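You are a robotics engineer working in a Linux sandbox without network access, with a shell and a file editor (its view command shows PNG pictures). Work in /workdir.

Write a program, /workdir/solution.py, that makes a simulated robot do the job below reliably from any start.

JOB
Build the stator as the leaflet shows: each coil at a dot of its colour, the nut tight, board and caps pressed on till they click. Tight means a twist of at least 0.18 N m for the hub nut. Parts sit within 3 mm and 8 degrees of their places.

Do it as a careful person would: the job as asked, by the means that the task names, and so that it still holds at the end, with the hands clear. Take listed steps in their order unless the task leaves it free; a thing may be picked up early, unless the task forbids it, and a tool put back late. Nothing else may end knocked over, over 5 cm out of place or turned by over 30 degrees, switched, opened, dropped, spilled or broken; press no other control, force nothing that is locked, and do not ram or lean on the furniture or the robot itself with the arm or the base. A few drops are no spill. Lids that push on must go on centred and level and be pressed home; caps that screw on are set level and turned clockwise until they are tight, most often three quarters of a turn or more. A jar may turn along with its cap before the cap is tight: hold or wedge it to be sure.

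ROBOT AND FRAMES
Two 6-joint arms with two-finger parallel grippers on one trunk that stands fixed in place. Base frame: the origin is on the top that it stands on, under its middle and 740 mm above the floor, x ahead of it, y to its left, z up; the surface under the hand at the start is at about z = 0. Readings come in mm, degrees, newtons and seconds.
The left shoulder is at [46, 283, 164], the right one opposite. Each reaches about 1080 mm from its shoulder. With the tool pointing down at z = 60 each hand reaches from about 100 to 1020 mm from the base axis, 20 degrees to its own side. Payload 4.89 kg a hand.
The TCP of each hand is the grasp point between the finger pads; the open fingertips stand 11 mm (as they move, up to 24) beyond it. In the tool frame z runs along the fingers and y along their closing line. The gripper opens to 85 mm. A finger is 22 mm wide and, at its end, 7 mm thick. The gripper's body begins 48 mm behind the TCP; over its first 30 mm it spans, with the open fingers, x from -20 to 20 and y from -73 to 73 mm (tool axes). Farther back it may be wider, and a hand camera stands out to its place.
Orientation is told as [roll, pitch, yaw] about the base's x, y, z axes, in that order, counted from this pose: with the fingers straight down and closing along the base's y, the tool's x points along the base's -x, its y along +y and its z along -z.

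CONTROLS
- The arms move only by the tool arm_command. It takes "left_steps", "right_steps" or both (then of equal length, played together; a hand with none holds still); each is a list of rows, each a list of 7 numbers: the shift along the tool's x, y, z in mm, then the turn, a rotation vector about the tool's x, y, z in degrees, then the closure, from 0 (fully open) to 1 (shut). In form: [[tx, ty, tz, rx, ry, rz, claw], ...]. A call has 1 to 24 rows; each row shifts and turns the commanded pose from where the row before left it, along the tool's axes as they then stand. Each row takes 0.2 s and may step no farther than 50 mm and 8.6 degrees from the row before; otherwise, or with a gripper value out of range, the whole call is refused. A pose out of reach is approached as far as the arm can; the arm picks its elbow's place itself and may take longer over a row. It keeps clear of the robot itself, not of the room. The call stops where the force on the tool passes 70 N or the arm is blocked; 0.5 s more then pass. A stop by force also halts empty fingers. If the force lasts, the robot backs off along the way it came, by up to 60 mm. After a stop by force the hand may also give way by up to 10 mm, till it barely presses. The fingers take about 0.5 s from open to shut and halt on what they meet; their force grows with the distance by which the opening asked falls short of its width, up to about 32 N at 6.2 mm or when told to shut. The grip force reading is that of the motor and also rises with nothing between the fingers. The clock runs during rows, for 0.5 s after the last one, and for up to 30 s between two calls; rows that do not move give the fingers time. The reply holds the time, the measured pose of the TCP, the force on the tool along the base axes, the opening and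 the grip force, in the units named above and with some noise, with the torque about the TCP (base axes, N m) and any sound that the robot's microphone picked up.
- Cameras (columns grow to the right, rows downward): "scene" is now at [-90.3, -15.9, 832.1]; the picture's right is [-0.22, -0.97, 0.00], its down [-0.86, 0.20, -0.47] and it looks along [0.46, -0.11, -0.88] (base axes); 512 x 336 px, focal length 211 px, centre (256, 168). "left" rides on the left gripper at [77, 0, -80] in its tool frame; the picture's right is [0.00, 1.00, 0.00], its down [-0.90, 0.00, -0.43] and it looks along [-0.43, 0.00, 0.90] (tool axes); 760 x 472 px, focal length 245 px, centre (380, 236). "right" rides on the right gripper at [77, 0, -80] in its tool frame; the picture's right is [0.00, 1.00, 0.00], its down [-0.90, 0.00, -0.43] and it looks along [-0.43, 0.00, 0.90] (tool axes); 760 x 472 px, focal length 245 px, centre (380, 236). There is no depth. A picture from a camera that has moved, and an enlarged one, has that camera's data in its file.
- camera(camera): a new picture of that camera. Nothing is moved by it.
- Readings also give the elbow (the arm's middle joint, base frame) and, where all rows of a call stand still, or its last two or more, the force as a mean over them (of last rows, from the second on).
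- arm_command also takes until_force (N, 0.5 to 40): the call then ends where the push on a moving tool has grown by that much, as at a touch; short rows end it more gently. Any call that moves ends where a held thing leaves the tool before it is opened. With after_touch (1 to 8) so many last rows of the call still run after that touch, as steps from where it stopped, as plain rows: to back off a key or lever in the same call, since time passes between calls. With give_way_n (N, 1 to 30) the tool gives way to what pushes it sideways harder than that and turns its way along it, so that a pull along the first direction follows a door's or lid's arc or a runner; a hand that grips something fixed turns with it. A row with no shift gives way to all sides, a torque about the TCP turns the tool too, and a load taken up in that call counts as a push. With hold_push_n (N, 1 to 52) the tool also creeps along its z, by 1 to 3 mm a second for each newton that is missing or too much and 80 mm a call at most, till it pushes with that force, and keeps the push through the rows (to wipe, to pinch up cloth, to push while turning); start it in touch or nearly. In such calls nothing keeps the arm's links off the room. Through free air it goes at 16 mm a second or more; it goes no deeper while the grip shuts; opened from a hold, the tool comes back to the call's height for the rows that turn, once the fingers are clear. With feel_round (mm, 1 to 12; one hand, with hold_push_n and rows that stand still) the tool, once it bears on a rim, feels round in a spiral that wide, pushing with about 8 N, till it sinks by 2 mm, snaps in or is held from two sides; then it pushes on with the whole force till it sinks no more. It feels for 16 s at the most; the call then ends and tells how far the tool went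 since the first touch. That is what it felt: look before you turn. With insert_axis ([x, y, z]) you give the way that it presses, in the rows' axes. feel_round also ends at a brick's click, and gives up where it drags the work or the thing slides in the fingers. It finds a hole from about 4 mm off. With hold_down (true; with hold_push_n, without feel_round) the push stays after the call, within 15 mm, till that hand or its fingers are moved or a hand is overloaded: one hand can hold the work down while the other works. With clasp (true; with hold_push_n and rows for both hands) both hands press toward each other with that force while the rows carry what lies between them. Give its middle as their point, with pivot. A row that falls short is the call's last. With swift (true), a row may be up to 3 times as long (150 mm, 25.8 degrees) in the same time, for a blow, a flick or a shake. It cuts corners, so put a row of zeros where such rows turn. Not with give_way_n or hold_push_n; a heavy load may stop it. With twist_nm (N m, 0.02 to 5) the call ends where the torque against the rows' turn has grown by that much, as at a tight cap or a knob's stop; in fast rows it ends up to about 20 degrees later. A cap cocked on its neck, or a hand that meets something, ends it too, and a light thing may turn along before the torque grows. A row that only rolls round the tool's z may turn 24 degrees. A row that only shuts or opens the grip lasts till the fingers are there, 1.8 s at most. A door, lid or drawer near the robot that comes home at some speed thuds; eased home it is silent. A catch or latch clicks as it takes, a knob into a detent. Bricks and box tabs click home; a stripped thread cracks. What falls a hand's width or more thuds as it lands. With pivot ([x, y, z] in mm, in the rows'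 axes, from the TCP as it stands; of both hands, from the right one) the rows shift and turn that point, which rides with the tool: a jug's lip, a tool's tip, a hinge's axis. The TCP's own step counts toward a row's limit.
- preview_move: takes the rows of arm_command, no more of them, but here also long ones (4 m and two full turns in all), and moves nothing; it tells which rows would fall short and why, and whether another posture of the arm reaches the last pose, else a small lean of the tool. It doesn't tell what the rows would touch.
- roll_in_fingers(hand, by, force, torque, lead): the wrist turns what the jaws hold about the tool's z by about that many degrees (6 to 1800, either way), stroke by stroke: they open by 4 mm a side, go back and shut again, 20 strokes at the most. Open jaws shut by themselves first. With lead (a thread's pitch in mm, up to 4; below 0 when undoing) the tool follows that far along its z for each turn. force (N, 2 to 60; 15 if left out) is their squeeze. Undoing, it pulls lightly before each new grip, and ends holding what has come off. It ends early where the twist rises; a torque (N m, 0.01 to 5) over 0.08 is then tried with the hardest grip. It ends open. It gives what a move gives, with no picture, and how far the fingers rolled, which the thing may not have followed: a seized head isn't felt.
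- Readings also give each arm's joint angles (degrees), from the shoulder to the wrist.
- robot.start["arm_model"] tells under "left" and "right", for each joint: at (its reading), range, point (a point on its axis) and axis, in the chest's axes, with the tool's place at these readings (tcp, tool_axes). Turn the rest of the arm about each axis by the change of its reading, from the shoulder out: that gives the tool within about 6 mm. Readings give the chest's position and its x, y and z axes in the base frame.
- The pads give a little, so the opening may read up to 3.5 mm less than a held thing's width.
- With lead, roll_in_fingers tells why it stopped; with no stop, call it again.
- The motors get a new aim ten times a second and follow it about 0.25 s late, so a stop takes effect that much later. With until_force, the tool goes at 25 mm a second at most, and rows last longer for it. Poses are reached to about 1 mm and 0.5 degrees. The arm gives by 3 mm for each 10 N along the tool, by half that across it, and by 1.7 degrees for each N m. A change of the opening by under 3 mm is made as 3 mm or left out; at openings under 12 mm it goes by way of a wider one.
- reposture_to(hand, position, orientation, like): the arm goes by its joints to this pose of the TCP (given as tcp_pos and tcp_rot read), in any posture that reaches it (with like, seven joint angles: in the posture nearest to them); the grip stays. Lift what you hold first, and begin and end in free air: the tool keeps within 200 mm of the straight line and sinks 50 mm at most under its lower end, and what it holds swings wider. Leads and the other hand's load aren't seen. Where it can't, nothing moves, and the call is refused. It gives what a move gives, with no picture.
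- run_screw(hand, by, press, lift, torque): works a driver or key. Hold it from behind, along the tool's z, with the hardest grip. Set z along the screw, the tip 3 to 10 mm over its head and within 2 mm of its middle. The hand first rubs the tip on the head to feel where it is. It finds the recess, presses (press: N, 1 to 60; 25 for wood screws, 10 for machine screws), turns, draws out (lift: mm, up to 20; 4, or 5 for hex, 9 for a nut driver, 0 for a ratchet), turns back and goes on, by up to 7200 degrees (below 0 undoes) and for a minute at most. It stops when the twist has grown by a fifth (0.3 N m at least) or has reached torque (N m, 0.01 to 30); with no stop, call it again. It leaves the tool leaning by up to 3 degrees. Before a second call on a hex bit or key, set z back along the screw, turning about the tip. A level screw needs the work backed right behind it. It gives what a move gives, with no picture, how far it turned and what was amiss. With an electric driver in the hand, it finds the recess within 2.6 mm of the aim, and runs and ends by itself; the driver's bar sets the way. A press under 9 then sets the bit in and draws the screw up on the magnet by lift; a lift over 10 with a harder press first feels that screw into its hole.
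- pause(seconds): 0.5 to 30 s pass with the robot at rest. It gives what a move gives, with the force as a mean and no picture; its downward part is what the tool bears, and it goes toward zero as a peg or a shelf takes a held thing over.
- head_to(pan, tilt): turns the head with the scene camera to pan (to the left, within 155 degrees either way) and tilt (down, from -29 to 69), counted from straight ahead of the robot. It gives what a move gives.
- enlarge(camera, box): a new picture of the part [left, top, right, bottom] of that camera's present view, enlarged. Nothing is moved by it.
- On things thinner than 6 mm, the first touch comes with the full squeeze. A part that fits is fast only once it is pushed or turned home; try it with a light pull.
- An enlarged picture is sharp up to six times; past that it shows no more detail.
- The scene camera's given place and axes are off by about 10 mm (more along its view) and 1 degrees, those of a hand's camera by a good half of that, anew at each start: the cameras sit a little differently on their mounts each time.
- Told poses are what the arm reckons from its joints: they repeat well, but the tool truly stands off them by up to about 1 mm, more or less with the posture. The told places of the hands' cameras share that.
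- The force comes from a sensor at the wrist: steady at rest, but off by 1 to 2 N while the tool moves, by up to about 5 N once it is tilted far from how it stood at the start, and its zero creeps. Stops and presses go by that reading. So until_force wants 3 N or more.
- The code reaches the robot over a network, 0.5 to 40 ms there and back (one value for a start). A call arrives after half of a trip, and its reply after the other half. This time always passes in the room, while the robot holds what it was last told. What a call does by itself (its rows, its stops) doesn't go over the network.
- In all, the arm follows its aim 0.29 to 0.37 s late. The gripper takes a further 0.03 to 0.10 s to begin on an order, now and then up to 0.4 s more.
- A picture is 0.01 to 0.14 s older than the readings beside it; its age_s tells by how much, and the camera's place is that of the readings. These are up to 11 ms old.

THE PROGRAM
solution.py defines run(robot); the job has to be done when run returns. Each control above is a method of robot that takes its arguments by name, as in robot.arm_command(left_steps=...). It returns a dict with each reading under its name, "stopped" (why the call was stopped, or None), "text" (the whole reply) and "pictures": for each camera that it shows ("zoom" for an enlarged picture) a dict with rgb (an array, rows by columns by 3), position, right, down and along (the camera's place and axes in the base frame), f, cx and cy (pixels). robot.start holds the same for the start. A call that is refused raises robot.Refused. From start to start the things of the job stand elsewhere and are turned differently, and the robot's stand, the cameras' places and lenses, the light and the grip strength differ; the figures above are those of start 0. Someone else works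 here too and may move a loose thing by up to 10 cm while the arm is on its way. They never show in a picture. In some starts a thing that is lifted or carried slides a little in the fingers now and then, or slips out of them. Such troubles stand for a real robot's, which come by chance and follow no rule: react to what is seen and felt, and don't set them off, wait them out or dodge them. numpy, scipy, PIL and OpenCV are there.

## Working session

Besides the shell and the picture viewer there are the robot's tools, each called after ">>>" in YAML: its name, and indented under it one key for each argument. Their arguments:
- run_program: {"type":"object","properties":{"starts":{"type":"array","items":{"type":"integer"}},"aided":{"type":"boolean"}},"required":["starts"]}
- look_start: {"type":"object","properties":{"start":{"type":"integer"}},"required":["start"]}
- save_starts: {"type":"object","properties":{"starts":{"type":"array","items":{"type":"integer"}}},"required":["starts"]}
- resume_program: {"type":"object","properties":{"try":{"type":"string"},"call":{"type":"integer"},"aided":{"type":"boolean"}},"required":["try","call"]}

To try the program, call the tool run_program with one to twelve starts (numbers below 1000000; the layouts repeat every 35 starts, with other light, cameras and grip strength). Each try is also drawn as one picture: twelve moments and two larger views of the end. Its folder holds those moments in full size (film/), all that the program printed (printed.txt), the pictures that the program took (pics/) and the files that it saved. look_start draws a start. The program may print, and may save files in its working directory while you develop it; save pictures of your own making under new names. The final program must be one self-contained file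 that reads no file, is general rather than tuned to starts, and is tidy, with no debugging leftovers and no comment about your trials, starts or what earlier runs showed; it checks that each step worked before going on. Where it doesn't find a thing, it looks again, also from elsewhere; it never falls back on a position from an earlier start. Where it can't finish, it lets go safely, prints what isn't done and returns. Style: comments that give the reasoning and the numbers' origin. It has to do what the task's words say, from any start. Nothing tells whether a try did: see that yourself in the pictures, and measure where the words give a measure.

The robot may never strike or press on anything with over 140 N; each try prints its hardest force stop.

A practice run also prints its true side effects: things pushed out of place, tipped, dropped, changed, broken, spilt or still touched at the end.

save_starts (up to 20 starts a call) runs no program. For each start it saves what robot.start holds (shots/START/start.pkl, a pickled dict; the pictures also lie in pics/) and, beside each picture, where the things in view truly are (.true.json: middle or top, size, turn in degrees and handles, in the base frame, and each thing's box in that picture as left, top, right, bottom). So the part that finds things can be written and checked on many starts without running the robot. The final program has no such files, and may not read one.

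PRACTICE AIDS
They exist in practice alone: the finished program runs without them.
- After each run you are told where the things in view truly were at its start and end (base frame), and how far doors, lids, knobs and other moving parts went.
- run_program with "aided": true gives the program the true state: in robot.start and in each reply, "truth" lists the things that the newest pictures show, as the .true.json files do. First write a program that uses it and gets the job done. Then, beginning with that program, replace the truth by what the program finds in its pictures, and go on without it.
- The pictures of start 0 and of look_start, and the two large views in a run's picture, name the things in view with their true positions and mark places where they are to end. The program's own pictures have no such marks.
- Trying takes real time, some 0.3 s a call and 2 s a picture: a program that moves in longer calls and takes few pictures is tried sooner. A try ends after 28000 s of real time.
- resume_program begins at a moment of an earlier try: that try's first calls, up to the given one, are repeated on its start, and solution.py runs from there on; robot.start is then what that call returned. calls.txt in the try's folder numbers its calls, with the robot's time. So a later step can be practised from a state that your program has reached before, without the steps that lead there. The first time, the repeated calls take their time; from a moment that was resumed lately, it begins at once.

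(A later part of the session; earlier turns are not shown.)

```bash
cd /workdir; cat src/30_view.py src/35_fixtures.py src/37_parts.py
```

```text
# ---------------------------------------------------------------------------------------------
# Pictures
# ---------------------------------------------------------------------------------------------

# Colours are told apart by log(green / red) and log(green / blue), which shade does not change.
BENCH_TINT = np.array([0.47, 0.25])     # the bench mat, averaged over many lights and cameras


def tints(rgb):
    logs = np.log(rgb + 6.0)            # the 6 keeps grain in black areas from looking coloured
    return logs[..., 1] - logs[..., 0], logs[..., 1] - logs[..., 2]


def bench_pixels(rgb):
    over_red, over_blue = tints(rgb)
    return ((over_red > 0.25) & (over_red < 0.75) & (over_blue > 0.1) & (over_blue < 0.45)
            & (rgb[..., 1] > 60))


def white_balance(rgb):
    """The channel gains that give the bench, seen in a wide picture, its usual colour."""
    rgb = cv2.blur(rgb.astype(np.float32), (3, 3))
    mat = bench_pixels(rgb)
    if mat.mean() < 0.03:
        return np.ones(3, np.float32)
    red, blue = np.exp([np.median(tint[mat]) for tint in tints(rgb)] - BENCH_TINT)
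    return np.array([red, 1, blue], np.float32)


def colour_maps(rgb, bench_level):
    """For each colour, how surely (0 to 1) each pixel has it."""
    def above(values, limit, width=0.1):
        return np.clip((values - limit) / width + 0.5, 0, 1)

    a, b = tints(rgb)
    light = rgb[..., 1] / bench_level
    grey = 1 - above(np.hypot(a - 0.03, 1.3 * b), 0.25)
    yellowish = above(b, -2.5 * a, 0.2)
    green = above(b, 0.4, 0.08) * above(a, 0.22)
    # Metals shine: their highlights are nearly white, and brass mirrors the bench as dark green.
    return {"yellow": above(b, 0.55) * yellowish * (1 - above(a, 0.22)),
            "brass": np.maximum(above(b, 0.28) * above(a, -0.6) * (1 - above(a, 0.22)), green),
            "copper": above(b, 0.08 - 0.3 * a) * (1 - yellowish) * (1 - above(a, -0.12)),
            "green": green,
            "blue": (1 - above(b, -0.28)) * above(a, 0.05),
            "pale": grey * above(light, 0.7, 0.2),
            "dark": grey * (1 - above(light, 0.7, 0.2)),
            "bench": (above(a, 0.18) * (1 - above(a, 0.75)) * above(b, 0.08)
                      * (1 - above(b, 0.42, 0.08)))}


def told_camera(picture):
    """The camera's pose as told: x to the picture's right, y down it, z along the view."""
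    axes = np.column_stack([picture["right"], picture["down"], picture["along"]])
    return make_pose(Rotation.from_matrix(axes).as_matrix(), picture["position"])


class View:
    """A picture and the camera that took it, which is off its told pose by error. blockers lists
    the things, as (shape, pose), that may hide what is sought."""

    def __init__(self, picture, gains, error=np.eye(4), blockers=()):
        raw = picture["rgb"].astype(np.float32)
        self.rgb = cv2.GaussianBlur(raw, (0, 0), 0.7) * gains
        self.told = told_camera(picture)
        self.camera = self.told @ error
        self.blockers = list(blockers)
        self.unmasked = np.ones(np.floor_divide(raw.shape[:2], 4) + 1, bool)    # in blocks of 4 px
        self.focal = picture["f"]
        self.centre = np.array([picture["cx"], picture["cy"]]) - 0.5    # pixel 0 spans 0 to 1
        # Each picture has its own exposure; the bench is the measure of light and dark.
        mat = bench_pixels(self.rgb)
        self.bench_level = np.median(self.rgb[mat, 1]) if mat.mean() > 0.05 else 150.0

    @property
    def eye(self):
        return self.camera[:3, 3]

    def pixels(self, points):
        local = apply(inverse(self.camera), points)
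        return self.centre + self.focal * local[..., :2] / np.maximum(local[..., 2:], 1e-3)

    def on_level(self, pixels, z):
        """Where the rays through these pixels meet the level plane at height z."""
        flat = (np.asarray(pixels, float) - self.centre) / self.focal
        rays = np.concatenate([flat, np.ones_like(flat[..., :1])], -1) @ self.camera[:3, :3].T
        return self.eye + rays * (z - self.eye[2]) / rays[..., 2:]

    def shows(self, points):
        """Whether each point is in the picture and not behind a thing known to be in the way."""
        flat = points.reshape(-1, 3)
        pixels = self.pixels(flat)
        seen = ((pixels > 1) & (pixels < np.subtract(self.rgb.shape[1::-1], 2))).all(1)
        seen[seen] = self.unmasked[tuple((pixels[seen, ::-1] // 4).astype(int).T)]
        short = flat + 3 * unit(self.eye - flat)        # what a point lies on does not hide it
        for shape, pose in self.blockers:
            seen[seen] = shape.cast(pose, self.eye, short[seen])[1] > 1
        return seen.reshape(points.shape[:-1])

    def behind(self, things):
        """The same picture with more things in the way."""
        view = copy.copy(self)
        view.blockers = self.blockers + list(things)
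        return view

    def without(self, things=(), capsules=()):
        """The same picture with all left out that shows these things or (ends, radius) capsules."""
        blocks = np.indices(self.unmasked.shape)[::-1].reshape(2, -1).T
        ends = self.on_level(blocks * 4 + 2, 0)
        rays = np.stack([ends * 0 + self.eye, ends], 1)
        hit = np.zeros(len(ends), bool)
        for shape, pose in things:
            hit |= shape.cast(pose, self.eye, ends)[0] >= 0
        for axis, radius in capsules:
            hit |= segment_gaps(rays, axis) < radius
        view = copy.copy(self)
        view.unmasked = self.unmasked & ~ndimage.binary_dilation(hit.reshape(self.unmasked.shape))
        return view

    def colours_at(self, pixels):
        return cv2.remap(self.rgb, pixels.astype(np.float32), None, cv2.INTER_LINEAR,
                         borderMode=cv2.BORDER_REPLICATE)

    def flatten(self, frame, half, cell):
        """The picture redrawn on the x-y plane of a frame, out to half from its origin: the
        cells' places, their colour maps, and which of them the picture shows."""
        steps = np.arange(-int(half / cell), int(half / cell) + 1) * cell
        places = apply(frame, np.stack(np.meshgrid(steps, steps, [0], indexing="ij"), -1)[:, :, 0])
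        seen = self.shows(places)
        maps = colour_maps(self.colours_at(self.pixels(places)), self.bench_level)
        return places, {name: (sure * seen).astype(np.float32) for name, sure in maps.items()}, seen


def match_colours(view, shape, colours, guesses, reach, frame=None):
    """Slides each guessed pose over the x-y plane of a frame (level if none is given), by up to
    reach, to where the shape's colours best cover those of the picture. Gives (overlap, pose),
    the best first; the overlap is the shared area over the joint area, from 0 to 1."""
    middle = np.mean([apply(guess, shape.corners).mean(0) for guess in guesses], axis=0)
    frame = shift(middle) @ make_pose(np.eye(3) if frame is None else frame[:3, :3])
    cell = max(0.6, shape.radius / 35)
    halo = 2 * int(4 / cell) + 1                        # no such colour is expected 4 mm around
    inner = int((1.15 * shape.radius + 6) / cell)
    slide = int(np.ceil(reach / cell))
    places, maps, seen = view.flatten(frame, (inner + slide + 0.5) * cell, cell)
    window = places[slide:-slide, slide:-slide]
    seen = seen.astype(np.float32)
    coloured = np.minimum(sum(maps[colour] for colour in colours), 1)

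    def cover(image, mask):
        return cv2.matchTemplate(image, mask.astype(np.float32), cv2.TM_CCORR)

    found = []
    for guess in guesses:
        piece = shape.cast(guess, view.eye, window.reshape(-1, 3))[0].reshape(window.shape[:2])
        drawn = np.array(shape.colours + [""])[piece]
        expected = np.isin(drawn, colours)
        around = cv2.dilate((piece >= 0).astype(np.uint8), np.ones((halo, halo), np.uint8))
        shared = sum(cover(maps[colour], drawn == colour) for colour in colours)
        # What is hidden counts a little, so that a sliver at the picture's edge cannot win.
        joint = (cover(0.9 * seen + 0.1, expected) + cover(coloured, (around > 0) & (drawn != "hole"))
                 - shared)
        overlap = shared / (joint + 1)
        best = np.unravel_index(overlap.argmax(), overlap.shape)
        offset = frame[:3, :2] @ (np.array(best) - slide) * cell
        found.append((float(overlap[best]), shift(offset) @ guess))
    return sorted(found, key=lambda entry: -entry[0])


def visible_edges(view, shape, pose):
    """Which of the shape's edge points are outlines or sharp creases that the picture shows."""
    sight = apply(inverse(pose), view.eye) - shape.points
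    facing = np.einsum("nkj,nj->nk", shape.normals, sight) > 0
    sharp = (shape.normals[:, 0] * shape.normals[:, 1]).sum(1) < 0.5
    chosen = np.flatnonzero((facing[:, 0] != facing[:, 1]) | (facing.all(1) & sharp))
    points = apply(pose, shape.points[chosen])
    hidden = (1 - shape.cast(pose, view.eye, points)[1]) * np.linalg.norm(sight[chosen], axis=1)
    return chosen[(hidden < 0.25) & view.shows(points)]


def nearest_edges(view, shape, pose, chosen, reach):
    """Looks across each edge point, up to reach mm to either side, for the picture's edge.
    Gives the pixel found, the direction across, the pixels per mm and whether there was one."""
    points = apply(pose, shape.points[chosen])
    pixels = view.pixels(points)
    along = unit(view.pixels(points + 0.1 * shape.tangents[chosen] @ pose[:3, :3].T) - pixels)
    across = along[:, ::-1] * [1, -1]
    scale = np.median(view.focal / apply(inverse(view.camera), points)[:, 2])
    span = max(reach * scale, 2.0)
    steps = np.arange(-np.ceil(span) - 2, np.ceil(span) + 2.1, 0.5)
    lines = pixels[:, None] + steps[:, None] * across[:, None]
    # The root evens out light and shade; three lines side by side even out the grain.
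    profile = np.sqrt(sum(view.colours_at(lines + k * along[:, None]) for k in (-1.5, 0, 1.5)) / 3)
    slope = np.linalg.norm(profile[:, 4:] - profile[:, :-4], axis=2)
    left, here, right = slope[:, :-2], slope[:, 1:-1], slope[:, 2:]
    steps = steps[3:-3]
    merit = np.where((here >= left) & (here > right), here, 0) * np.exp(-(steps / span) ** 2)
    rows, best = np.arange(len(points)), merit.argmax(1)
    left, here, right = left[rows, best], here[rows, best], right[rows, best]
    offset = steps[best] + 0.25 * (right - left) / np.maximum(2 * here - left - right, 1e-6)
    found = (merit[rows, best] > 0) & (here > 0.45)     # grain alone stays under this
    return pixels + offset[:, None] * across, across, scale, found


def fit_edges(views, shape, pose, slack, axes=np.eye(4), widest=1.6):
    """Refines a pose till the shape's edges lie on those of the pictures, which are sought up to
    widest mm away. slack tells how far the pose may be off along and about the given axes (mm and
    degrees). Gives the pose and the share of the shape's edges that the pictures confirm."""
    centre = make_pose(axes[:3, :3], pose[:3, 3])
    local = inverse(centre) @ pose
    six, share = np.zeros(6), 0.0
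    for reach in np.r_[np.geomspace(widest, 0.45, 6), 0.45]:
        now = centre @ nudge(six) @ local
        slopes, misses, fits = [], [], []
        for view in views:
            chosen = visible_edges(view, shape, now)
            if len(chosen) < 12:
                continue
            edge, across, scale, found = nearest_edges(view, shape, now, chosen, reach)

            def miss(change):
                points = apply(centre @ nudge(six + change) @ local, shape.points[chosen])
                return ((view.pixels(points) - edge) * across).sum(1) / scale

            base = miss(np.zeros(6))
            slopes.append(np.array([(miss(step) - base) / 0.01 for step in np.eye(6) * 0.01]).T[found])
            misses.append(base[found])
            fits.append(found & (np.abs(base) < max(0.25, 1.0 / scale)))
        if not fits:
            return pose, 0.0
        slopes, misses, share = np.vstack(slopes), np.concatenate(misses), np.concatenate(fits).mean()
        change, stiff = np.zeros(6), np.diag(1 / np.square(slack))
        for _ in range(4):
            # Neighbouring points share their errors, so each counts as good to 0.5 mm only.
            weight = 1 / 0.5 ** 2 / (1 + ((misses + slopes @ change) / (0.35 * reach)) ** 2) ** 2
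            change = -np.linalg.solve(slopes.T * weight @ slopes + stiff,
                                      slopes.T * weight @ misses + stiff @ six)
        six += change
    return centre @ nudge(six) @ local, float(share)


# ---------------------------------------------------------------------------------------------
# Finding the hub, the leaflet and the trays
# ---------------------------------------------------------------------------------------------

def guess_hub(view, around, reach):
    """The likeliest place of the hub in a wide picture, by its pale top, black disc and blue foot."""
    pose = shift([*around[:2], 0])
    for span in (reach, 40):            # the second round has the perspective right
        guesses = [shift(pose[:3, 3]) @ turn(Z * angle) for angle in (0, 22, 45, 67)]
        pose = match_colours(view, HUB, ["blue", "dark", "pale"], guesses, span)[0][1]
    return pose


def find_dots(view, guess, reach, angles):
    """The pose of the hub by its ring of dots, which leaves half a turn open; None if it is not
    there."""
    def best(guesses):
        return match_colours(view, DOT_RING, ["yellow", "green", "blue"], guesses, reach)[0]

    pose = best([guess @ turn(Z * angle) for angle in angles])[1]
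    # Till the camera is calibrated, the ring may seem up to 20 mm nearer or farther than it is.
    sight = unit(view.eye - apply(pose, 73 * Z))
    overlap, pose = max((best([shift(sight * step) @ pose]) for step in range(-24, 25, 8)),
                        key=lambda found: found[0])
    pose, share = fit_edges([view], DOT_RING, pose, [6, 6, 12, 3, 3, 3], widest=2.5)
    return pose if overlap > 0.25 and share > 0.6 else None


def calibrate(views, rings):
    """Finds how a hand's camera is off its told pose, from pictures taken while the hand turned
    over the hub, and the poses that the ring of dots seemed to have. Gives that error, the true
    pose of the hub and the mean miss in mm."""
    seen = [view.pixels(apply(ring, DOT_PLACES)) for view, ring in zip(views, rings)]
    level = shift([*rings[0][:2, 3], 0]) @ turn(Z * heading(rings[0][:3, 0]))
    # The camera is off by about 6 mm and 0.6 degrees; the fixture stands flat on the bench.
    slack = np.array([6, 6, 6, 0.6, 0.6, 0.6, 20, 20, 0.1, 0.1, 0.1, 5])

    def misses(unknowns):
        dots, rows = apply(level @ nudge(unknowns[6:]), DOT_PLACES), []
        for view, pixels in zip(views, seen):
            local = apply(inverse(view.told @ nudge(unknowns[:6])), dots)
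            rows.append(local[:, :2] - (pixels - view.centre) / view.focal * local[:, 2:])
        return np.ravel(rows)

    best = least_squares(lambda unknowns: np.r_[misses(unknowns) / 0.3, unknowns / slack],
                         np.zeros(12)).x
    hub = level @ nudge(best[6:])
    middle = apply(hub, DOT_PLACES).mean(0)
    return (nudge(best[:6]), shift([*middle[:2], 0]) @ turn(Z * heading(hub[:3, 0])),
            np.abs(misses(best)).mean())


def face_key(views, hub):
    """Turns the hub's pose by half a turn if the black key is on the other side of the shaft."""
    def lightness(pose):
        key = apply(pose, [KEY_PLACE])
        return np.median([view.colours_at(view.pixels(key)[None]).mean() / view.bench_level
                          for view in views if HUB.cast(pose, view.eye, key)[1][0] > 1] or [1.0])

    return min((hub, hub @ turn(Z * 180)), key=lightness)


def paper_and_bench(view):
    """Two images that are 1 on the leaflet's paper and on the bench."""
    maps = colour_maps(view.rgb, view.bench_level)
    return cv2.morphologyEx(maps["pale"], cv2.MORPH_CLOSE, np.ones((5, 5))), maps["bench"]


def find_leaflet(views, hub):
    """The leaflet's pose and a score up to 1: paper just inside its edges, bench just before it
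    and beside it. It stands 150 to 350 mm from the hub and faces it."""
    def probes(inset):
        across = np.linspace(-1, 1, 13)[:, None] * (LEAFLET_HALF - inset) * Y
        up = np.linspace(0.1, 0.8, 8)[:, None] * LEAFLET_TOP
        paper = [across + unit(LEAFLET_TOP) * inset]
        paper += [up + side * (LEAFLET_HALF - inset) * Y for side in (1, -1)]
        beside = [up[:3] * X + side * (LEAFLET_HALF + inset) * Y for side in (1, -1)]
        return np.vstack(paper), np.vstack([across - inset * X] + beside)

    def scores(trials, inset):
        angles = np.radians(trials[:, 2:])
        total = np.zeros(len(trials))
        for kind, points in enumerate(probes(inset)):
            ahead, aside = points[:, 0] + trials[:, :1], points[:, 1] + trials[:, 1:2]
            world = np.stack([ahead * np.cos(angles) - aside * np.sin(angles),
                              ahead * np.sin(angles) + aside * np.cos(angles),
                              points[:, 2] + 0 * ahead], -1) + hub[:3, 3]
            sums, counts = 0.0, 0.5
            for view, image in zip(views, images):
                pixels = view.pixels(world).astype(np.float32)
                sums += cv2.remap(image[kind], pixels, None, cv2.INTER_NEAREST)
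                counts += cv2.remap(np.ones_like(image[kind]), pixels, None, cv2.INTER_NEAREST)
            total += (sums / counts).mean(1) / 2
        return total

    images = [paper_and_bench(view) for view in views]
    trials = np.array(list(itertools.product(range(150, 351, 15), range(-160, 161, 20), range(0, 360, 4))))
    best = trials[scores(trials, 16).argmax()]
    for inset, steps in ((8, (4, 5, 1.0)), (4, (1.5, 2, 0.4))):
        trials = best + np.array(list(itertools.product(range(-5, 6), repeat=3))) * steps
        best = trials[scores(trials, inset).argmax()]
    pose = shift(hub[:3, 3]) @ turn(Z * best[2]) @ shift([*best[:2], 0])
    return pose, scores(best[None], 8)[0]


def chart_bench(views, middle):
    """Places 4 mm apart, at half a tray's height, and for each 1 where the pictures show bench,
    -1 where they show something else and 0 where none shows it."""
    total = count = 0
    for view in views:
        places, maps, seen = view.flatten(shift([*middle[:2], 9]), 800, 4)
        total, count = total + 2 * maps["bench"] - seen, count + seen
    return places, (total / np.maximum(count, 1)).astype(np.float32)


def find_trays(places, chart):
    """The poses of all tray-sized rectangles that are not bench and have bench around them."""
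    offsets = places[:81, :81] - places[40, 40]
    scores = []
    for spin in spins(2, 180):
        beyond = (np.abs(apply(inverse(spin), offsets)[..., :2]) - TRAY.corners.max(0)[:2]).max(-1)
        stencil = np.sign(beyond) * (np.abs(beyond) < 20)
        scores.append(cv2.filter2D(chart, -1, stencil / np.abs(stencil).sum(), borderType=cv2.BORDER_CONSTANT))
    best, angles = np.max(scores, axis=0), 2 * np.argmax(scores, axis=0)
    peaks = (best > 0.5) & (best == cv2.dilate(best, disc(35)))
    return [shift([*place[:2], 0]) @ turn(Z * angle) for place, angle in zip(places[peaks], angles[peaks])]


# ---------------------------------------------------------------------------------------------
# Finding loose parts
# ---------------------------------------------------------------------------------------------

def likely_places(places, maps, kind):
    """Where a flattened picture has a lone patch of the kind's colours and size."""
    cell = places[1, 0, 0] - places[0, 0, 0]
    size = kind.shape.radius / cell
    window = (2 * int(size) + 1,) * 2
    enough = np.all([cv2.boxFilter(maps[colour], -1, window, normalize=False) * cell ** 2 > least
                     for colour, least in kind.marks.items()], axis=0)
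    coloured = np.minimum(sum(maps[colour] for colour in kind.marks), 1)
    patch = (cv2.GaussianBlur(coloured, (0, 0), 0.5 * size)
             - 1.5 * cv2.GaussianBlur(coloured, (0, 0), 1.5 * size))
    return places[enough & (patch > 0.03) & (patch == cv2.dilate(patch, np.ones(window, np.uint8)))]


def recognise(view, kind, place, floor, ways, reach):
    """The best fit of a part that rests, in one of the given ways, on a floor of that height and
    is seen within reach of a place. Gives a score from 0 to 1 and the pose."""
    guesses = []
    for poses in ways:
        height = apply(poses[0], kind.shape.corners)[:, 2].max()
        under = view.on_level(view.pixels(place), floor + height / 2) * [1, 1, 0] + floor * Z
        guesses += [shift(under) @ pose for pose in poses]
    found = match_colours(view, kind.shape, list(kind.marks), guesses, reach)
    fits, tried = [(0.0, found[0][1])], []
    for overlap, pose in found:
        if overlap < max(0.7 * found[0][0], 0.2) or len(tried) == 4:
            break
        if all(kind.gap(pose, other)[1] > 40 for other in tried):
            tried.append(pose)
            pose, share = fit_edges([view], kind.shape, pose, [2, 2, 0.3, 0.3, 0.3, 6])
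            fits.append((overlap * share, pose))
    return max(fits, key=lambda fit: fit[0])


def spot_parts(view, kinds, floor_at, any_way):
    """(rank of size, score, part) for all in a picture that looks like one of the kinds. Larger
    kinds go first, as their details look like small parts. Unless any_way, only caps are
    expected to lie on their side."""
    sightings = []
    for rank, group in enumerate(BY_SIZE):
        places, maps, _ = view.flatten(shift(view.on_level(view.centre, 0)), 400, 2)
        for kind in (kind for kind in group if kind in kinds):
            ways = kind.rests if any_way or kind in CAPS.values() else kind.rests[:1]
            for place in likely_places(places, maps, kind):
                floor = floor_at(view.on_level(view.pixels(place), kind.shape.radius / 2))
                score, pose = recognise(view, kind, place, floor, ways, 0.35 * kind.shape.radius + 3)
                score *= view.shows(apply(pose, kind.shape.points)).mean()
                if score > 0.15:
                    sightings.append((rank, score, Part(kind, pose)))
        view = view.without([part.thing for _, score, part in sightings if score > 0.25])
    return sightings


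def best_sightings(sightings, wanted):
    """The likeliest parts, at most as many of each kind as wanted lists, no two in one place."""
    parts, wanted = [], list(wanted)
    for _, _, part in sorted(sightings, key=lambda sighting: (sighting[0], -sighting[1])):
        if part.kind in wanted and all(apart(part.pose, other.pose)[0]
                                       > 0.6 * (part.kind.shape.radius + other.kind.shape.radius)
                                       for other in parts):
            parts.append(part)
            wanted.remove(part.kind)
    return parts


def see_hold(view, hold, tool):
    """How a part now sits in the fingers, and the share of its edges that confirm this. The pads
    fix it sideways; but it may have slid toward the fingertips and swung about the closing line."""
    pivot = shift(apply(hold.pose, hold.grip.frame[:3, 3]))
    fits = []
    for slide, swing in itertools.product((0, -3, 3, 6, 9), (0, -8, 8, -16, 16, -26, 26)):
        guess = tool @ shift(Z * slide) @ pivot @ turn(Y * swing) @ inverse(pivot) @ hold.pose
        pose, share = fit_edges([view], hold.kind.shape, guess, [0.4, 0.3, 2, 0.4, 4, 1], axes=tool)
        fits.append((share - abs(slide) / 150 - abs(swing) / 400, share, inverse(tool) @ pose))
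    return max(fits, key=lambda fit: fit[0])[:0:-1]
```

```bash
cd /workdir; cat src/40_body.py src/50_room.py src/60_arm.py
```

```text
# ---------------------------------------------------------------------------------------------
# The robot's body
# ---------------------------------------------------------------------------------------------

SIDES = {"left": 1, "right": -1}
UPPER_ARM, FOREARM, WRIST_OFFSET, WRIST, HAND = 425, 392, 134, 100, 242     # from arm_model
# arm_model's ranges less a few degrees, and less the stretched elbow and the straight wrist,
# where the joints could not follow the rows.
JOINT_RANGES = np.array([(-167, 167), (-92, 109), (15, 161), (-63, 270), (25, 155), (-171, 171)])

# The links as capsules, sized to where preview_move says that the robot would meet itself:
# base, shoulder, upper arm, elbow, forearm, three wrist links, camera, box, knuckles, fingers.
LINK_RADII = np.array([62, 63, 60, 61, 40, 54, 49, 39, 13, 21, 16, 12, 12])
HAND_LINKS = np.array([[(0, 0, -262), (0, 0, -110)], [(50, 0, -115), (87, 0, -100)],
                       [(-42, 0, -95), (-42, 0, -112)], [(0, -61, -70), (0, 61, -70)],
                       [(0, 67, -40), (0, 47, 0)], [(0, -67, -40), (0, -47, 0)]])
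OWN_PAIRS = np.array([(outer, inner) for outer in range(5, 13) for inner in range(3)]
                     + [(outer, 4) for outer in range(8, 13)]).T
LINK_MARGIN = 22                        # what the robot itself keeps between two links
MAST = np.array([[(-4, 0, 105), (-186, 0, 800)], [(0, 0, 0), (0, 0, 5)]])      # pole and base
MAST_RADII = np.array([22, 63])


def shoulder(side):
    return np.array([60, 420 * side, 164.0])


def arm_plane(side, bearing):
    """The level directions along and across the plane that an arm bends in."""
    ahead = np.column_stack([np.cos(bearing), np.sin(bearing), np.zeros_like(bearing)])
    return ahead, side * np.cross(ahead, Z)


def forward(side, joints):
    """For rows of six joint angles: the tool's poses and the two ends of each link."""
    q = np.radians(np.atleast_2d(joints)).T[:, :, None]
    ahead, across = arm_plane(side, -side * q[0, :, 0])

    def leaning(angle):
        return ahead * np.sin(angle) + Z * np.cos(angle)

    root = shoulder(side) + 0 * ahead
    elbow = root + UPPER_ARM * leaning(q[1])
    first = elbow + FOREARM * leaning(q[1] + q[2])
    second = first + WRIST_OFFSET * across
    swivel = leaning(q[1] + q[2] - q[3] + np.pi / 2)
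    z = across * np.cos(q[4]) + leaning(q[1] + q[2] - q[3] + np.pi) * np.sin(q[4])
    x = -swivel * np.cos(q[5]) + side * np.cross(z, swivel) * np.sin(q[5])
    poses = np.tile(np.eye(4), (len(x), 1, 1))
    poses[:, :3] = np.stack([x, np.cross(z, x), z, second + WRIST * swivel + HAND * z], 2)
    arm = [(root * [1, 1, 0], root + 20 * Z), (root + 38 * across, root + 149 * across),
           (root + 138 * across, elbow + 138 * across), (elbow + 7 * across, elbow + 159 * across),
           (elbow + 7 * across, first + 7 * across), (first - 13 * across, first + 127 * across),
           (second - 10 * swivel, second + 110 * swivel)]
    hand = carry(poses, HAND_LINKS.reshape(-1, 3)).reshape(len(x), *HAND_LINKS.shape)
    return poses, np.concatenate([np.transpose(arm, (2, 0, 1, 3)), hand], 1)


def backward(side, poses):
    """The joint angles for tool poses, in the posture that the arms start in (elbow up, wrist
    unflipped); NaN where there are none."""
    poses = np.reshape(poses, (-1, 4, 4))
    x, z = poses[:, :3, 0], poses[:, :3, 2]
    wrist = poses[:, :3, 3] - HAND * z - shoulder(side)
    with np.errstate(invalid="ignore"):
        bearing = (np.arctan2(wrist[:, 1], wrist[:, 0])
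                   + side * np.arcsin(WRIST_OFFSET / np.hypot(wrist[:, 0], wrist[:, 1])))
        ahead, across = arm_plane(side, bearing)
        lean = np.arctan2((z * ahead).sum(1), z[:, 2]) - np.pi / 2
        swivel = ahead * np.sin(lean)[:, None] + Z * np.cos(lean)[:, None]
        out, up = ((wrist - WRIST * swivel) * ahead).sum(1), (wrist - WRIST * swivel)[:, 2]
        bend = np.arccos((out ** 2 + up ** 2 - UPPER_ARM ** 2 - FOREARM ** 2)
                         / (2 * UPPER_ARM * FOREARM))
        lift = np.arctan2(out, up) - np.arctan2(FOREARM * np.sin(bend),
                                                UPPER_ARM + FOREARM * np.cos(bend))
        joints = np.column_stack([
            -side * bearing, lift, bend, lift + bend + np.pi / 2 - lean,
            np.arccos((z * across).sum(1)),
            np.arctan2(side * (x * np.cross(z, swivel)).sum(1), -(x * swivel).sum(1))])
        lowest = JOINT_RANGES.mean(1) - 180
        return (np.degrees(joints) - lowest) % 360 + lowest


def carry(poses, points):
    """The same points under each of many poses."""
    return points @ poses[:, :3, :3].transpose(0, 2, 1) + poses[:, None, :3, 3]


def segment_gaps(first, second):
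    """The distances between line segments, each given by its two ends."""
    def dot(a, b):
        return np.einsum("...i,...i->...", a, b)

    u, v = first[..., 1, :] - first[..., 0, :], second[..., 1, :] - second[..., 0, :]
    w = first[..., 0, :] - second[..., 0, :]
    uu, uv, vv, uw, vw = dot(u, u), dot(u, v), dot(v, v), dot(u, w), dot(v, w)
    s = np.clip((uv * vw - vv * uw) / (uu * vv - uv * uv + 1e-6), 0, 1)
    t = np.clip((uv * s + vw) / vv, 0, 1)
    s = np.clip((uv * t - uw) / uu, 0, 1)
    return np.linalg.norm(w + s[..., None] * u - t[..., None] * v, axis=-1)


def body_clearance(side, joints, links, other_links):
    """For each posture, the room left between the arm and the rest of the robot; below 0 the
    robot would not go there."""
    outer, inner = OWN_PAIRS
    own = (segment_gaps(links[:, outer], links[:, inner])
           - LINK_RADII[outer] - LINK_RADII[inner] - LINK_MARGIN)
    fixed = np.concatenate([MAST, other_links])
    radii = np.r_[MAST_RADII, LINK_RADII + LINK_MARGIN]
    rest = segment_gaps(links[:, 1:, None], fixed) - LINK_RADII[1:, None] - radii
    # Over its own shoulder, the smallest step of the wrist would swing the arm round.
    ahead = arm_plane(side, np.radians(-side * joints[:, 0]))[0]
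    out = ((links[:, 7, 0] - shoulder(side)) * ahead).sum(1)
    allowed = ((joints >= JOINT_RANGES[:, 0]) & (joints <= JOINT_RANGES[:, 1])).all(1) & (out > 80)
    return np.where(allowed, np.minimum(own.min(1), rest.min((1, 2))), -np.inf)


@functools.lru_cache
def hand_points(opening):
    """Points on the edges of fingers, knuckles, palm, camera and the box opposite to it."""
    blocks = [box(*ranges) * [1, side, 1] for ranges in finger_boxes(opening) for side in (1, -1)]
    fingers = Shape([("hand", block) for block in blocks]).points[::3]
    body = Shape([("hand", box((-20, 20), (-73, 73), (-80, -48))),
                  ("hand", lathe([(38, -130), (38, -76)], sides=8)),
                  ("hand", box((58, 104), (-24, 24), (-122, -74))),
                  ("hand", box((-58, -30), (-22, 22), (-124, -80)))]).points[::8]
    return np.vstack([fingers, body])


# ---------------------------------------------------------------------------------------------
# The room, as a map of heights, and ways through it
# ---------------------------------------------------------------------------------------------

MAP_CELL, MAP_CORNER, MAP_SIZE = 1.5, np.array([-800, -1200]), (1320, 1600)
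UNKNOWN = 300           # taken as the height of all unseen; the leaflet, at 265, is the tallest
LOOSE = 55              # the top of a coil in its tray; loose things may turn up anywhere
HEADROOM = 15           # kept under hand and load while travelling


def map_cells(points, cell=MAP_CELL):
    return (np.asarray(points)[..., :2] - MAP_CORNER) / cell


def map_values(image, points):
    """The values of a map, of any cell size, under the points."""
    cells = map_cells(points, MAP_CELL * MAP_SIZE[0] / len(image)).astype(int)
    return image[np.clip(cells[..., 0], 0, image.shape[0] - 1),
                 np.clip(cells[..., 1], 0, image.shape[1] - 1)]


def paint(heights, corners):
    """Raises the map under a convex piece to that piece's top."""
    cells = np.clip(map_cells(corners).astype(np.int32), 0, np.subtract(MAP_SIZE, 1))
    low, high = cells.min(0), cells.max(0) + 1
    patch = heights[low[0]:high[0], low[1]:high[1]]
    outline = cv2.convexHull((cells - low)[:, ::-1].astype(np.int32))
    np.maximum(patch, cv2.fillConvexPoly(np.zeros_like(patch), outline, round(corners[:, 2].max())),
               out=patch)


def disc(radius):
    return cv2.getStructuringElement(cv2.MORPH_ELLIPSE, (2 * radius + 1, 2 * radius + 1))


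class Terrain:
    """The ground with things on it. The maps differ in how far the things are widened: by 1.5 mm
    for the fingers at work, 6 for comfort, 18 for travelling and 72 for the axes of the links."""

    def __init__(self, ground, things):
        heights = ground.copy()
        for shape, pose in things:
            for corners in shape.pieces:
                paint(heights, apply(pose, corners))
        self.tight = cv2.dilate(heights, disc(1))
        coarse = cv2.dilate(heights, np.ones((4, 4), np.uint8), anchor=(0, 0))[::4, ::4].copy()
        self.roomy, self.wide, self.widest = (cv2.dilate(coarse, disc(size)) for size in (1, 3, 12))
        self.travelled = np.maximum(self.wide, LOOSE)

    @staticmethod
    def headroom(heights, points):
        """The least height of each set of points above a map."""
        return (points[..., 2] - map_values(heights, points)).min(-1)

    def tightness(self, poses, opening):
        """A cost for the hand's nearness to things at each pose; infinite where it would touch."""
        points = carry(poses, hand_points(round(opening)))
        return sum(np.where(self.headroom(heights, points) < 1, cost, 0)
                   for heights, cost in ((self.tight, np.inf), (self.roomy, 3), (self.wide, 1)))

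    def link_headroom(self, links):
        ends = links[:, 2:7, :, None]
        spines = ends[:, :, 0] + np.linspace(0, 1, 7)[:, None] * (ends[:, :, 1] - ends[:, :, 0])
        return (self.headroom(self.widest, spines) - LINK_RADII[2:7]).min(1)


class Space:
    """Where one arm can be, with what it holds, while the other stands still."""

    def __init__(self, side, terrain, other_links, outline, loaded=False):
        self.side, self.terrain, self.other_links = side, terrain, other_links
        self.outline, self.loaded = outline, loaded

    def clearance(self, joints):
        """The room between the arm and the robot's body or, for its links, the terrain."""
        reached = np.isfinite(joints).all(1)
        links = forward(self.side, joints[reached])[1]
        room = np.full(len(joints), -np.inf)
        room[reached] = np.minimum(body_clearance(self.side, joints[reached], links, self.other_links),
                                   self.terrain.link_headroom(links) + 10)
        return room

    def headroom(self, poses):
        return self.terrain.headroom(self.terrain.travelled, carry(poses, self.outline))

    def lifts(self, poses):
        """How far each pose must go straight up before the hand may travel sideways."""
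        return np.maximum(HEADROOM + 2 - self.headroom(poses), 0)

    def column_clearance(self, poses):
        """The least clearance at each pose and on the way up from it."""
        lifts, room = self.lifts(poses), np.full(len(poses), np.inf)
        for share in (0, 0.5, 1):
            raised = poses.copy()
            raised[:, 2, 3] += share * lifts
            room = np.minimum(room, self.clearance(backward(self.side, raised)))
        return room

    def free(self, joints, margin):
        poses = forward(self.side, joints)[0]
        allowed = (self.clearance(joints) >= margin) & (self.headroom(poses) >= HEADROOM)
        if self.loaded:                 # a part that slips out should land where it can be fetched
            allowed &= map_values(self.terrain.wide, poses[:, :3, 3]) < UNKNOWN
        return allowed

    def route(self, start, end):
        """Joint angles for the corners of a free way between two poses, or None. It is the
        shortest way through a set of stops whose legs all prove free; the set grows at need."""
        weights = np.array([1, 1, 1, 0.5, 0.5, 0.25])    # the wrist joints move least of the arm
        stops = backward(self.side, [shift(Z * lift) @ pose for lift in (0, 25, 70, 150, 280)
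                                     for pose in (start, end)])
        margin = min(20, self.clearance(stops[:2]).min() - 1)
        if not np.isfinite(margin):
            return None
        usable = np.isfinite(stops).all(1)
        usable[2:][usable[2:]] = self.free(stops[2:][usable[2:]], margin)
        stops, verdicts, dice = stops[usable], {}, np.random.default_rng(0)

        def leg_is_free(leg):
            if leg not in verdicts:
                a, b = stops[list(leg)]
                count = int(np.abs((b - a) * weights).sum() / 1.2) + 3
                verdicts[leg] = self.free(np.linspace(a, b, count)[1:-1], margin).all()
            return verdicts[leg]

        for spread in (10, 20, 30, 40, 50, 50):
            lengths = np.linalg.norm((stops[:, None] - stops) * weights, axis=2) + 3
            while True:
                for (a, b), is_free in verdicts.items():
                    if not is_free:
                        lengths[a, b] = lengths[b, a] = 0
                before = csgraph.dijkstra(lengths, indices=1, return_predecessors=True)[1]
                if before[0] < 0:
                    break
                way = [0]
                while way[-1] != 1:
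                    way.append(before[way[-1]])
                if all(leg_is_free(tuple(sorted(leg))) for leg in zip(way, way[1:])):
                    return stops[way]
            mixes = stops[0] + dice.uniform(0, 1, (120, 6)) * (stops[1] - stops[0])
            noise = dice.normal(0, spread, mixes.shape)
            noise[:, 3] = noise[:, 1] + noise[:, 2] + noise[:, 3] / 2       # keeps the tool down
            stops = np.vstack([stops, (mixes + noise)[self.free(mixes + noise, margin)][:30]])
        return None


# ---------------------------------------------------------------------------------------------
# One arm with its gripper and camera
# ---------------------------------------------------------------------------------------------

FULL_OPENING = 85
CAMERA_PLACE = np.array([76.0, 0, -80])         # in the tool's frame
ROW_SHIFT, ROW_TURN = 40, 7.5                   # a little under the limits of a row


def straight(start, end, step=ROW_SHIFT):
    """Evenly spaced poses from start (left out) to end."""
    six = difference(start, end)
    count = int(np.ceil(max(np.linalg.norm(six[:3]) / step, np.linalg.norm(six[3:]) / ROW_TURN, 1)))
    return [start @ nudge(six * (k + 1) / count) for k in range(count)]


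class Arm:
    """Rows add to the pose last commanded, not to the pose reached, so that pose is kept as aim.
    The arm may end up to 1 mm short of its aim, but only along the way that it last went."""

    def __init__(self, robot, name):
        self.robot, self.name, self.side = robot, name, SIDES[name]
        self.read(robot.start)
        self.aim, self.opening_asked = self.pose, FULL_OPENING
        self.first_picture = robot.start["pictures"][name]
        self.gains = white_balance(self.first_picture["rgb"])
        self.mount = inverse(self.pose) @ told_camera(self.first_picture)
        self.camera_error = np.eye(4)           # the true camera in the frame of the told one
        self.hold, self.heard = None, ""

    def read(self, reply):
        angles = Rotation.from_euler("xyz", reply[f"{self.name}_tcp_rot"], degrees=True)
        self.pose = make_pose(angles.as_matrix(), reply[f"{self.name}_tcp_pos"]) @ DOWN
        self.opening = reply[f"{self.name}_gripper_width"]
        self.force = np.array(reply[f"{self.name}_contact_force"], float)
        self.joints = np.delete(reply[f"{self.name}_joint angles"], 2)      # a fixed place-holder

    @property
    def links(self):
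        return forward(self.side, self.joints)[1][0]

    def call(self, control, **arguments):
        try:
            reply = getattr(self.robot, control)(**arguments)
        except self.robot.Refused as refusal:
            raise Trouble(f"{control} was refused: {refusal}") from refusal
        self.read(reply)
        self.heard += str(reply.get("heard") or "")
        return reply

    def follow(self, poses, **options):
        """Plays one row for each pose. Gives the last reply, which tells of a stop."""
        claw = float(np.clip(1 - self.opening_asked / FULL_OPENING, 0, 1))
        for first in range(0, len(poses), 24):
            chunk = [self.aim] + poses[first:first + 24]
            rows = [[*difference(a, b).tolist(), claw] for a, b in zip(chunk, chunk[1:])]
            reply = self.call("arm_command", **{f"{self.name}_steps": rows}, **options)
            self.aim = chunk[-1]
            distance, angle = apart(self.pose, self.aim)
            astray = distance > 6 or angle > 3
            if reply["stopped"] or astray or "hold_push_n" in options:
                self.aim = self.pose
            if self.hold and self.opening < self.hold.grip.width - 4.5:
                name, self.hold = self.hold.kind.name, None
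                raise Lost(f"the {name} has left the fingers", self.pose[:3, 3])
            if reply["stopped"]:
                break
            if astray and not options:
                raise Trouble(f"the {self.name} arm ended {distance:.0f} mm short of its aim")
        return reply

    def move(self, poses):
        """Goes through free air; two still rows let the arm settle for a picture."""
        reply = self.follow(poses + poses[-1:] * 2)
        if reply["stopped"]:
            raise Trouble(f"the {self.name} arm was stopped: {reply['stopped']}")

    def rise(self, height, step=12):
        """After a move straight up or down, the pose read is the aim, to 0.15 mm sideways."""
        self.move(straight(self.aim, shift(Z * height) @ self.aim, step))
        self.aim = self.pose

    def settle_on(self, goal):
        """Comes onto a nearby pose from just above, till it is met to 0.25 mm sideways."""
        for _ in range(3):
            over = shift(Z * 4) @ goal
            self.move(straight(self.aim, over, 12) + [over, goal])
            self.aim = self.pose
            if np.linalg.norm((self.pose - goal)[:2, 3]) < 0.25 and apart(self.pose, goal)[1] < 0.3:
                return

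    def lower(self, z, step, force=5):
        """Goes straight down to height z, or till it touches. Tells whether it touched."""
        goal = shift(Z * (z - self.aim[2, 3])) @ self.aim
        return bool(self.follow(straight(self.aim, goal, step), until_force=force)["stopped"])

    def set_opening(self, opening):
        self.opening_asked = opening
        return self.follow([self.aim] * 2)

    def travel(self, goal, space):
        """Goes straight up till it is clear of things, across by a free way, and straight down."""
        ends = np.array([self.aim, goal])
        start, end = (shift(Z * lift) @ pose for lift, pose in zip(space.lifts(ends), ends))
        corners = space.route(start, end)
        if corners is None:
            raise Trouble(f"the {self.name} arm has no free way to {goal[:3, 3].round()}")
        # The arm follows 0.3 s late and would cut corners, so it stands still at each of them.
        poses = straight(self.aim, start, 15) + [start]
        for a, b in zip(corners, corners[1:]):
            fine = forward(self.side, np.linspace(a, b, 21))[0]
            pace = np.max([apart(*pair) for pair in zip(fine, fine[1:])], axis=0) * 20
            count = int(np.ceil(max(pace[0] / ROW_SHIFT, pace[1] / ROW_TURN, np.abs(b - a).max() / 8, 1)))
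            leg = list(forward(self.side, np.linspace(a, b, count + 1)[1:])[0])
            poses += leg + leg[-1:] * 2
        self.move(poses + straight(end, goal, 20))

    def look(self, target=None, size=None):
        """A picture that spans size mm, top to bottom, around a target; else the whole view."""
        if target is None:
            picture = self.robot.camera(camera=self.name)["pictures"][self.name]
        else:
            wide = self.first_picture
            height, width = wide["rgb"].shape[:2]
            x, y, z = apply(inverse(self.pose @ self.mount @ self.camera_error), target)
            share = np.clip(wide["f"] * size / z / height, 1 / 6, 1)    # sharp up to six times
            half = np.array([width, height]) * share / 2
            centre = np.clip(np.array([x, y]) * wide["f"] / z + [wide["cx"], wide["cy"]],
                             half, [width, height] - half)
            frame = np.r_[centre - half, centre + half].round().astype(int).tolist()
            picture = self.robot.enlarge(camera=self.name, box=frame)["pictures"]["zoom"]
        return View(picture, self.gains, self.camera_error, [(finger_shape(self.opening), self.pose)])
```

```bash
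cd /workdir; cat src/70_workplace.py
```

```text
# ---------------------------------------------------------------------------------------------
# The workplace: what is known of it, and moving and looking in it
# ---------------------------------------------------------------------------------------------

# The idle arm points back and outward, hand 420 mm up: its shoulder then leaves the most room.
PARKED = np.array([-150.0, -10, 88, 78, 90, 0])
SIGHT = unit(np.array([-0.12, 0, 1]))   # in the tool's frame: a line of sight clear of the fingers


class Workplace:
    def __init__(self, robot):
        self.robot = robot
        self.arms = [Arm(robot, name) for name in SIDES]
        self.ground = np.full(MAP_SIZE, UNKNOWN, np.int16)
        for side in SIDES.values():
            self.lower_ground(shoulder(side), 290)
        self.hub = self.leaflet = None
        self.fixtures = [(MAST_FOOT, np.eye(4))]
        self.trays, self.spots = [], []         # spots are places of bare bench
        self.loose, self.seated = [], {}        # the parts that lie about; the part in each seat

    def lower_ground(self, place, radius):
        """Notes that nothing there is taller than a coil in its tray."""
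        cv2.circle(self.ground, map_cells(place)[::-1].astype(int), int(radius / MAP_CELL), LOOSE, -1)

    def things(self, without=None):
        """(shape, pose) of all that is known, but for the trays."""
        return self.fixtures + [part.thing for part in [*self.loose, *self.seated.values()]
                                if part is not without]

    def terrain(self, without=None):
        return Terrain(self.ground, self.things(without) + [(TRAY, tray) for tray in self.trays])

    def floor_at(self, place):
        return TRAY_FLOOR * any((np.abs(apply(inverse(tray), place)) < TRAY.corners.max(0))[:2].all()
                                for tray in self.trays)

    def other(self, arm):
        return self.arms[arm is self.arms[0]]

    def space(self, arm, terrain, opening=FULL_OPENING, hold=None, other_links=None):
        """The room of an arm, by default with the other one parked."""
        outline = hand_points(round(opening))[::3]
        if hold:
            outline = np.vstack([outline, apply(hold.pose, hold.kind.shape.points[::8])])
        if other_links is None:
            other_links = forward(-arm.side, PARKED)[1][0]
        return Space(arm.side, terrain, other_links, outline, loaded=bool(hold))

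    def is_parked(self, arm):
        return np.abs(arm.joints - PARKED).max() < 3

    def park(self, arm):
        if not self.is_parked(arm):
            arm.travel(forward(arm.side, PARKED)[0][0],
                       self.space(arm, self.terrain(), arm.opening, other_links=self.other(arm).links))

    def go(self, arm, goal):
        self.park(self.other(arm))
        opening = arm.opening if arm.hold else arm.opening_asked
        arm.travel(goal, self.space(arm, self.terrain(), opening, arm.hold))

    def effort(self, arm, poses, space):
        """What it costs to take the tool to each pose: 1 for each 100 degrees of the joints, 1 for
        each 10 mm that the clearance is under 25 mm; infinite where it cannot go."""
        room = space.column_clearance(poses)
        swing = np.abs(backward(arm.side, poses) - arm.joints) @ [1, 1, 1, 0.5, 0.5, 0.3] / 100
        return np.where(room > 3, swing + np.maximum(25 - room, 0) / 10, np.inf)

    def viewpoints(self, target, distance, arms):
        """(arm, pose) for looks at a place from about that distance, the easiest first."""
        terrain, options = self.terrain(), []
        stances = list(itertools.product((0, -20, 20, -40), range(0, 360, 30)))
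        axes = [turn(Z * yaw) @ turn(Y * lean) @ DOWN for lean, yaw in stances]
        poses = np.array([shift(target) @ each @ shift(-CAMERA_PLACE - SIGHT * distance) for each in axes])
        for arm in arms:
            space = self.space(arm, terrain)
            poses = np.array([shift(Z * lift) @ pose for lift, pose in zip(space.lifts(poses), poses)])
            for (lean, _), pose, cost in zip(stances, poses, self.effort(arm, poses, space)):
                if np.isfinite(cost):
                    sight = np.array([apply(pose, CAMERA_PLACE), target])
                    own = forward(arm.side, backward(arm.side, pose))[1][0, :5]
                    gaps = segment_gaps(sight, np.concatenate([own, space.other_links, MAST]))
                    gap = (gaps - np.r_[LINK_RADII[:5], LINK_RADII, MAST_RADII]).min()
                    rise = abs(np.linalg.norm(sight[0] - sight[1]) / distance - 1)
                    options.append((cost + abs(lean) / 15 + 6 * rise + max(30 - gap, 0) / 6, arm, pose))
        return [option[1:] for option in sorted(options, key=lambda option: option[0])]

    def look(self, arm, target, size):
        """A hand's picture, less what shows the robot."""
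        links = zip([*arm.links[:7], *self.other(arm).links, *MAST], [*LINK_RADII[:7], *LINK_RADII, *MAST_RADII])
        return arm.look(target, size).without(capsules=links)

    def go_and_look(self, target, distance, size, arms=None, skip=0):
        """Takes a hand to a viewpoint, leaving out the first few, and gives its picture."""
        for arm, pose in self.viewpoints(target, distance, arms or self.arms)[skip:skip + 3]:
            try:
                self.go(arm, pose)
            except Trouble as trouble:
                print(trouble)
                continue
            return self.look(arm, target, size)
        raise Trouble(f"no hand can look at {np.round(target)}")

    def find_hub(self):
        """The head's picture tells where to look; a hand's camera must then see the twelve dots."""
        head = self.robot.start["pictures"]["scene"]
        view = View(head, white_balance(head["rgb"]))
        guess = guess_hub(view, view.on_level(view.centre, 50), 450)
        for skip, around in enumerate([None, (350, 0), (350, 300), (350, -300), (150, 0)]):
            if around is not None:
                target = np.array([*around, 0.0])
                guess = guess_hub(self.go_and_look(target, 500, 800), target, 300)
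            view = self.go_and_look(guess[:3, 3] + 73 * Z, 350, 220, skip=skip)
            ring = find_dots(view, guess, 45, range(0, 180, 5))
            if ring is not None:
                return shift([*ring[:2, 3], 0]) @ turn(Z * heading(ring[:3, 0]))
        raise Trouble("the hub was not found")

    def calibrate_camera(self, arm):
        """Turns the hand over the hub: low above its middle, and high to either side of it. Gives
        the close and the wide pictures."""
        space, close, wide, rings = self.space(arm, self.terrain()), [], [], []
        for share, offset in zip(np.linspace(0, 1, 5), [(0, 0, 0), (0, 110, -150), (0, 0, 0), (0, -110, -150), (0, 0, 0)]):
            poses = np.array([shift(self.hub[:3, 3] + Z * 155) @ spin @ DOWN @ shift(offset) for spin in spins(15)])
            poses = poses[(space.column_clearance(poses) > 10) & (space.lifts(poses) < 40)]
            if len(poses) == 0:
                continue
            poses = poses[np.argsort(backward(arm.side, poses)[:, 5])]
            pose = poses[round(share * (len(poses) - 1))]
            self.go(arm, shift(Z * space.lifts(pose[None])) @ pose)
            view = arm.look(self.hub[:3, 3] + 73 * Z, 120)
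            ring = find_dots(view, self.hub, 20, (-3, 0, 3))
            if ring is not None:
                close.append(view)
                rings.append(ring)
            if any(offset):
                wide.append(arm.look())
        if len(rings) < 4:
            raise Trouble(f"the {arm.name} camera does not show the hub's dots")
        arm.camera_error, self.hub, miss = calibrate(close, rings)
        log(arm.name, difference(np.eye(4), arm.camera_error), self.hub[:2, 3], heading(self.hub[:3, 0]), miss)
        if miss > 0.5:
            raise Trouble(f"the {arm.name} camera's pictures of the hub disagree by {miss:.1f} mm")
        for view in close + wide:
            view.camera = view.told @ arm.camera_error
        return close, wide

    def set_up(self):
        """Finds the fixed things and calibrates the cameras."""
        self.hub = self.find_hub()
        self.lower_ground(self.hub[:3, 3], 180)         # the leaflet is farther off than this
        self.fixtures.append((HUB, self.hub))
        close, wide = [], []
        for arm in sorted(self.arms, key=self.is_parked):
            more = self.calibrate_camera(arm)
            close, wide = close + more[0], wide + more[1]
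        self.hub = face_key(close, self.hub)
        self.leaflet, score = find_leaflet(wide, self.hub)
        log("leaflet", self.leaflet[:2, 3], heading(self.leaflet[:3, 0]), score, "key", heading(self.hub[:3, 0]))
        if score < 0.45:
            raise Trouble("the leaflet was not found")
        self.fixtures[1:] = [(HUB, self.hub), (LEAFLET, self.leaflet)]
        # The station's bench is 1400 mm long; what lies beyond it and behind the rail stays unknown.
        bench = map_cells(apply(self.leaflet, box((-800, RAIL), (-700, 700), (0, 0))))
        cv2.fillConvexPoly(self.ground, cv2.convexHull(bench[:, ::-1].astype(np.int32)), 0)

    def tiles(self, sweep):
        """Places whose pictures together cover the bench; each sweep has them elsewhere."""
        busy = min(self.arms, key=self.is_parked)
        columns = sorted(np.array([-480, -160, 160, 480]) + (0, 110, -110)[sweep % 3],
                         key=lambda y: np.linalg.norm(apply(self.leaflet, [0, y, 0]) - shoulder(busy.side)))
        return [apply(self.leaflet, [x - 60 * (sweep % 3), y, 0]) for number, y in enumerate(columns)
                for x in (-380, -140, 100)[::(-1) ** number] if x < 0 or abs(y) > LEAFLET_HALF]

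    def sweep(self, places, skip):
        """Pictures of those places that a hand can look at, less what shows known things."""
        for place in places:
            try:
                yield self.go_and_look(place, 440, 400, skip=skip).without(self.things())
            except Trouble as trouble:
                print(trouble)

    def missing(self):
        """The kind of each part that is still needed and whose place is not known."""
        kinds = [seat.kind for seat in SEATS if seat not in self.seated]
        for part in self.loose:
            kinds.remove(part.kind)
        return kinds

    def sightings(self, view, any_way):
        """The parts in a picture; those behind the rail belong to other stations."""
        kinds = {seat.kind for seat in SEATS if seat not in self.seated}
        return [sighting for sighting in spot_parts(view, kinds, self.floor_at, any_way)
                if map_values(self.ground, sighting[2].pose[:3, 3]) == 0]

    def survey(self):
        """Finds the trays, the bare bench and the parts anew."""
        self.loose, self.trays = [], []
        views = list(self.sweep(self.tiles(0), 0))
        places, chart = chart_bench(views, self.hub[:3, 3])
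        self.trays = find_trays(places, chart)
        bare = (cv2.erode(cv2.blur(chart, (5, 5)), disc(12)) > 0.3) & (map_values(self.ground, places) == 0)
        self.spots = places[::10, ::10][bare[::10, ::10]] * [1, 1, 0]
        sightings = [sighting for view in views for sighting in self.sightings(view, False)]
        self.loose = best_sightings(sightings, self.missing())
        log("trays", [(tray[:2, 3], heading(tray[:3, 0])) for tray in self.trays], len(self.spots))
        log("parts", [(s[2].kind.name, s[2].pose[:2, 3].round(), round(s[1], 2)) for s in sightings if s[2] in self.loose])

    def search(self, near):
        """Looks for the missing parts: first at a place, then all over the bench, from ever new sides."""
        wanted, known, sightings = self.missing(), self.loose, []
        for number in range(4):
            places = sorted(self.tiles(number), key=lambda place: np.linalg.norm(place - near))
            for view in self.sweep([near * [1, 1, 0], *places] if number else [near * [1, 1, 0]], 3 * number):
                sightings += self.sightings(view, True)
                found = best_sightings(sightings, wanted)
                log("search", [(s[2].kind.name, s[2].pose[:3, 3].round(), round(s[1], 2)) for s in sightings if s[2] in found])
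                if sum(score > 0.25 for _, score, part in sightings if part in found) == len(wanted):
                    self.loose = known + found
                    return
        self.loose = known + best_sightings(sightings, wanted)

    def forget(self, place, radius):
        self.loose = [part for part in self.loose if np.linalg.norm((part.pose[:3, 3] - place)[:2]) > radius]
```

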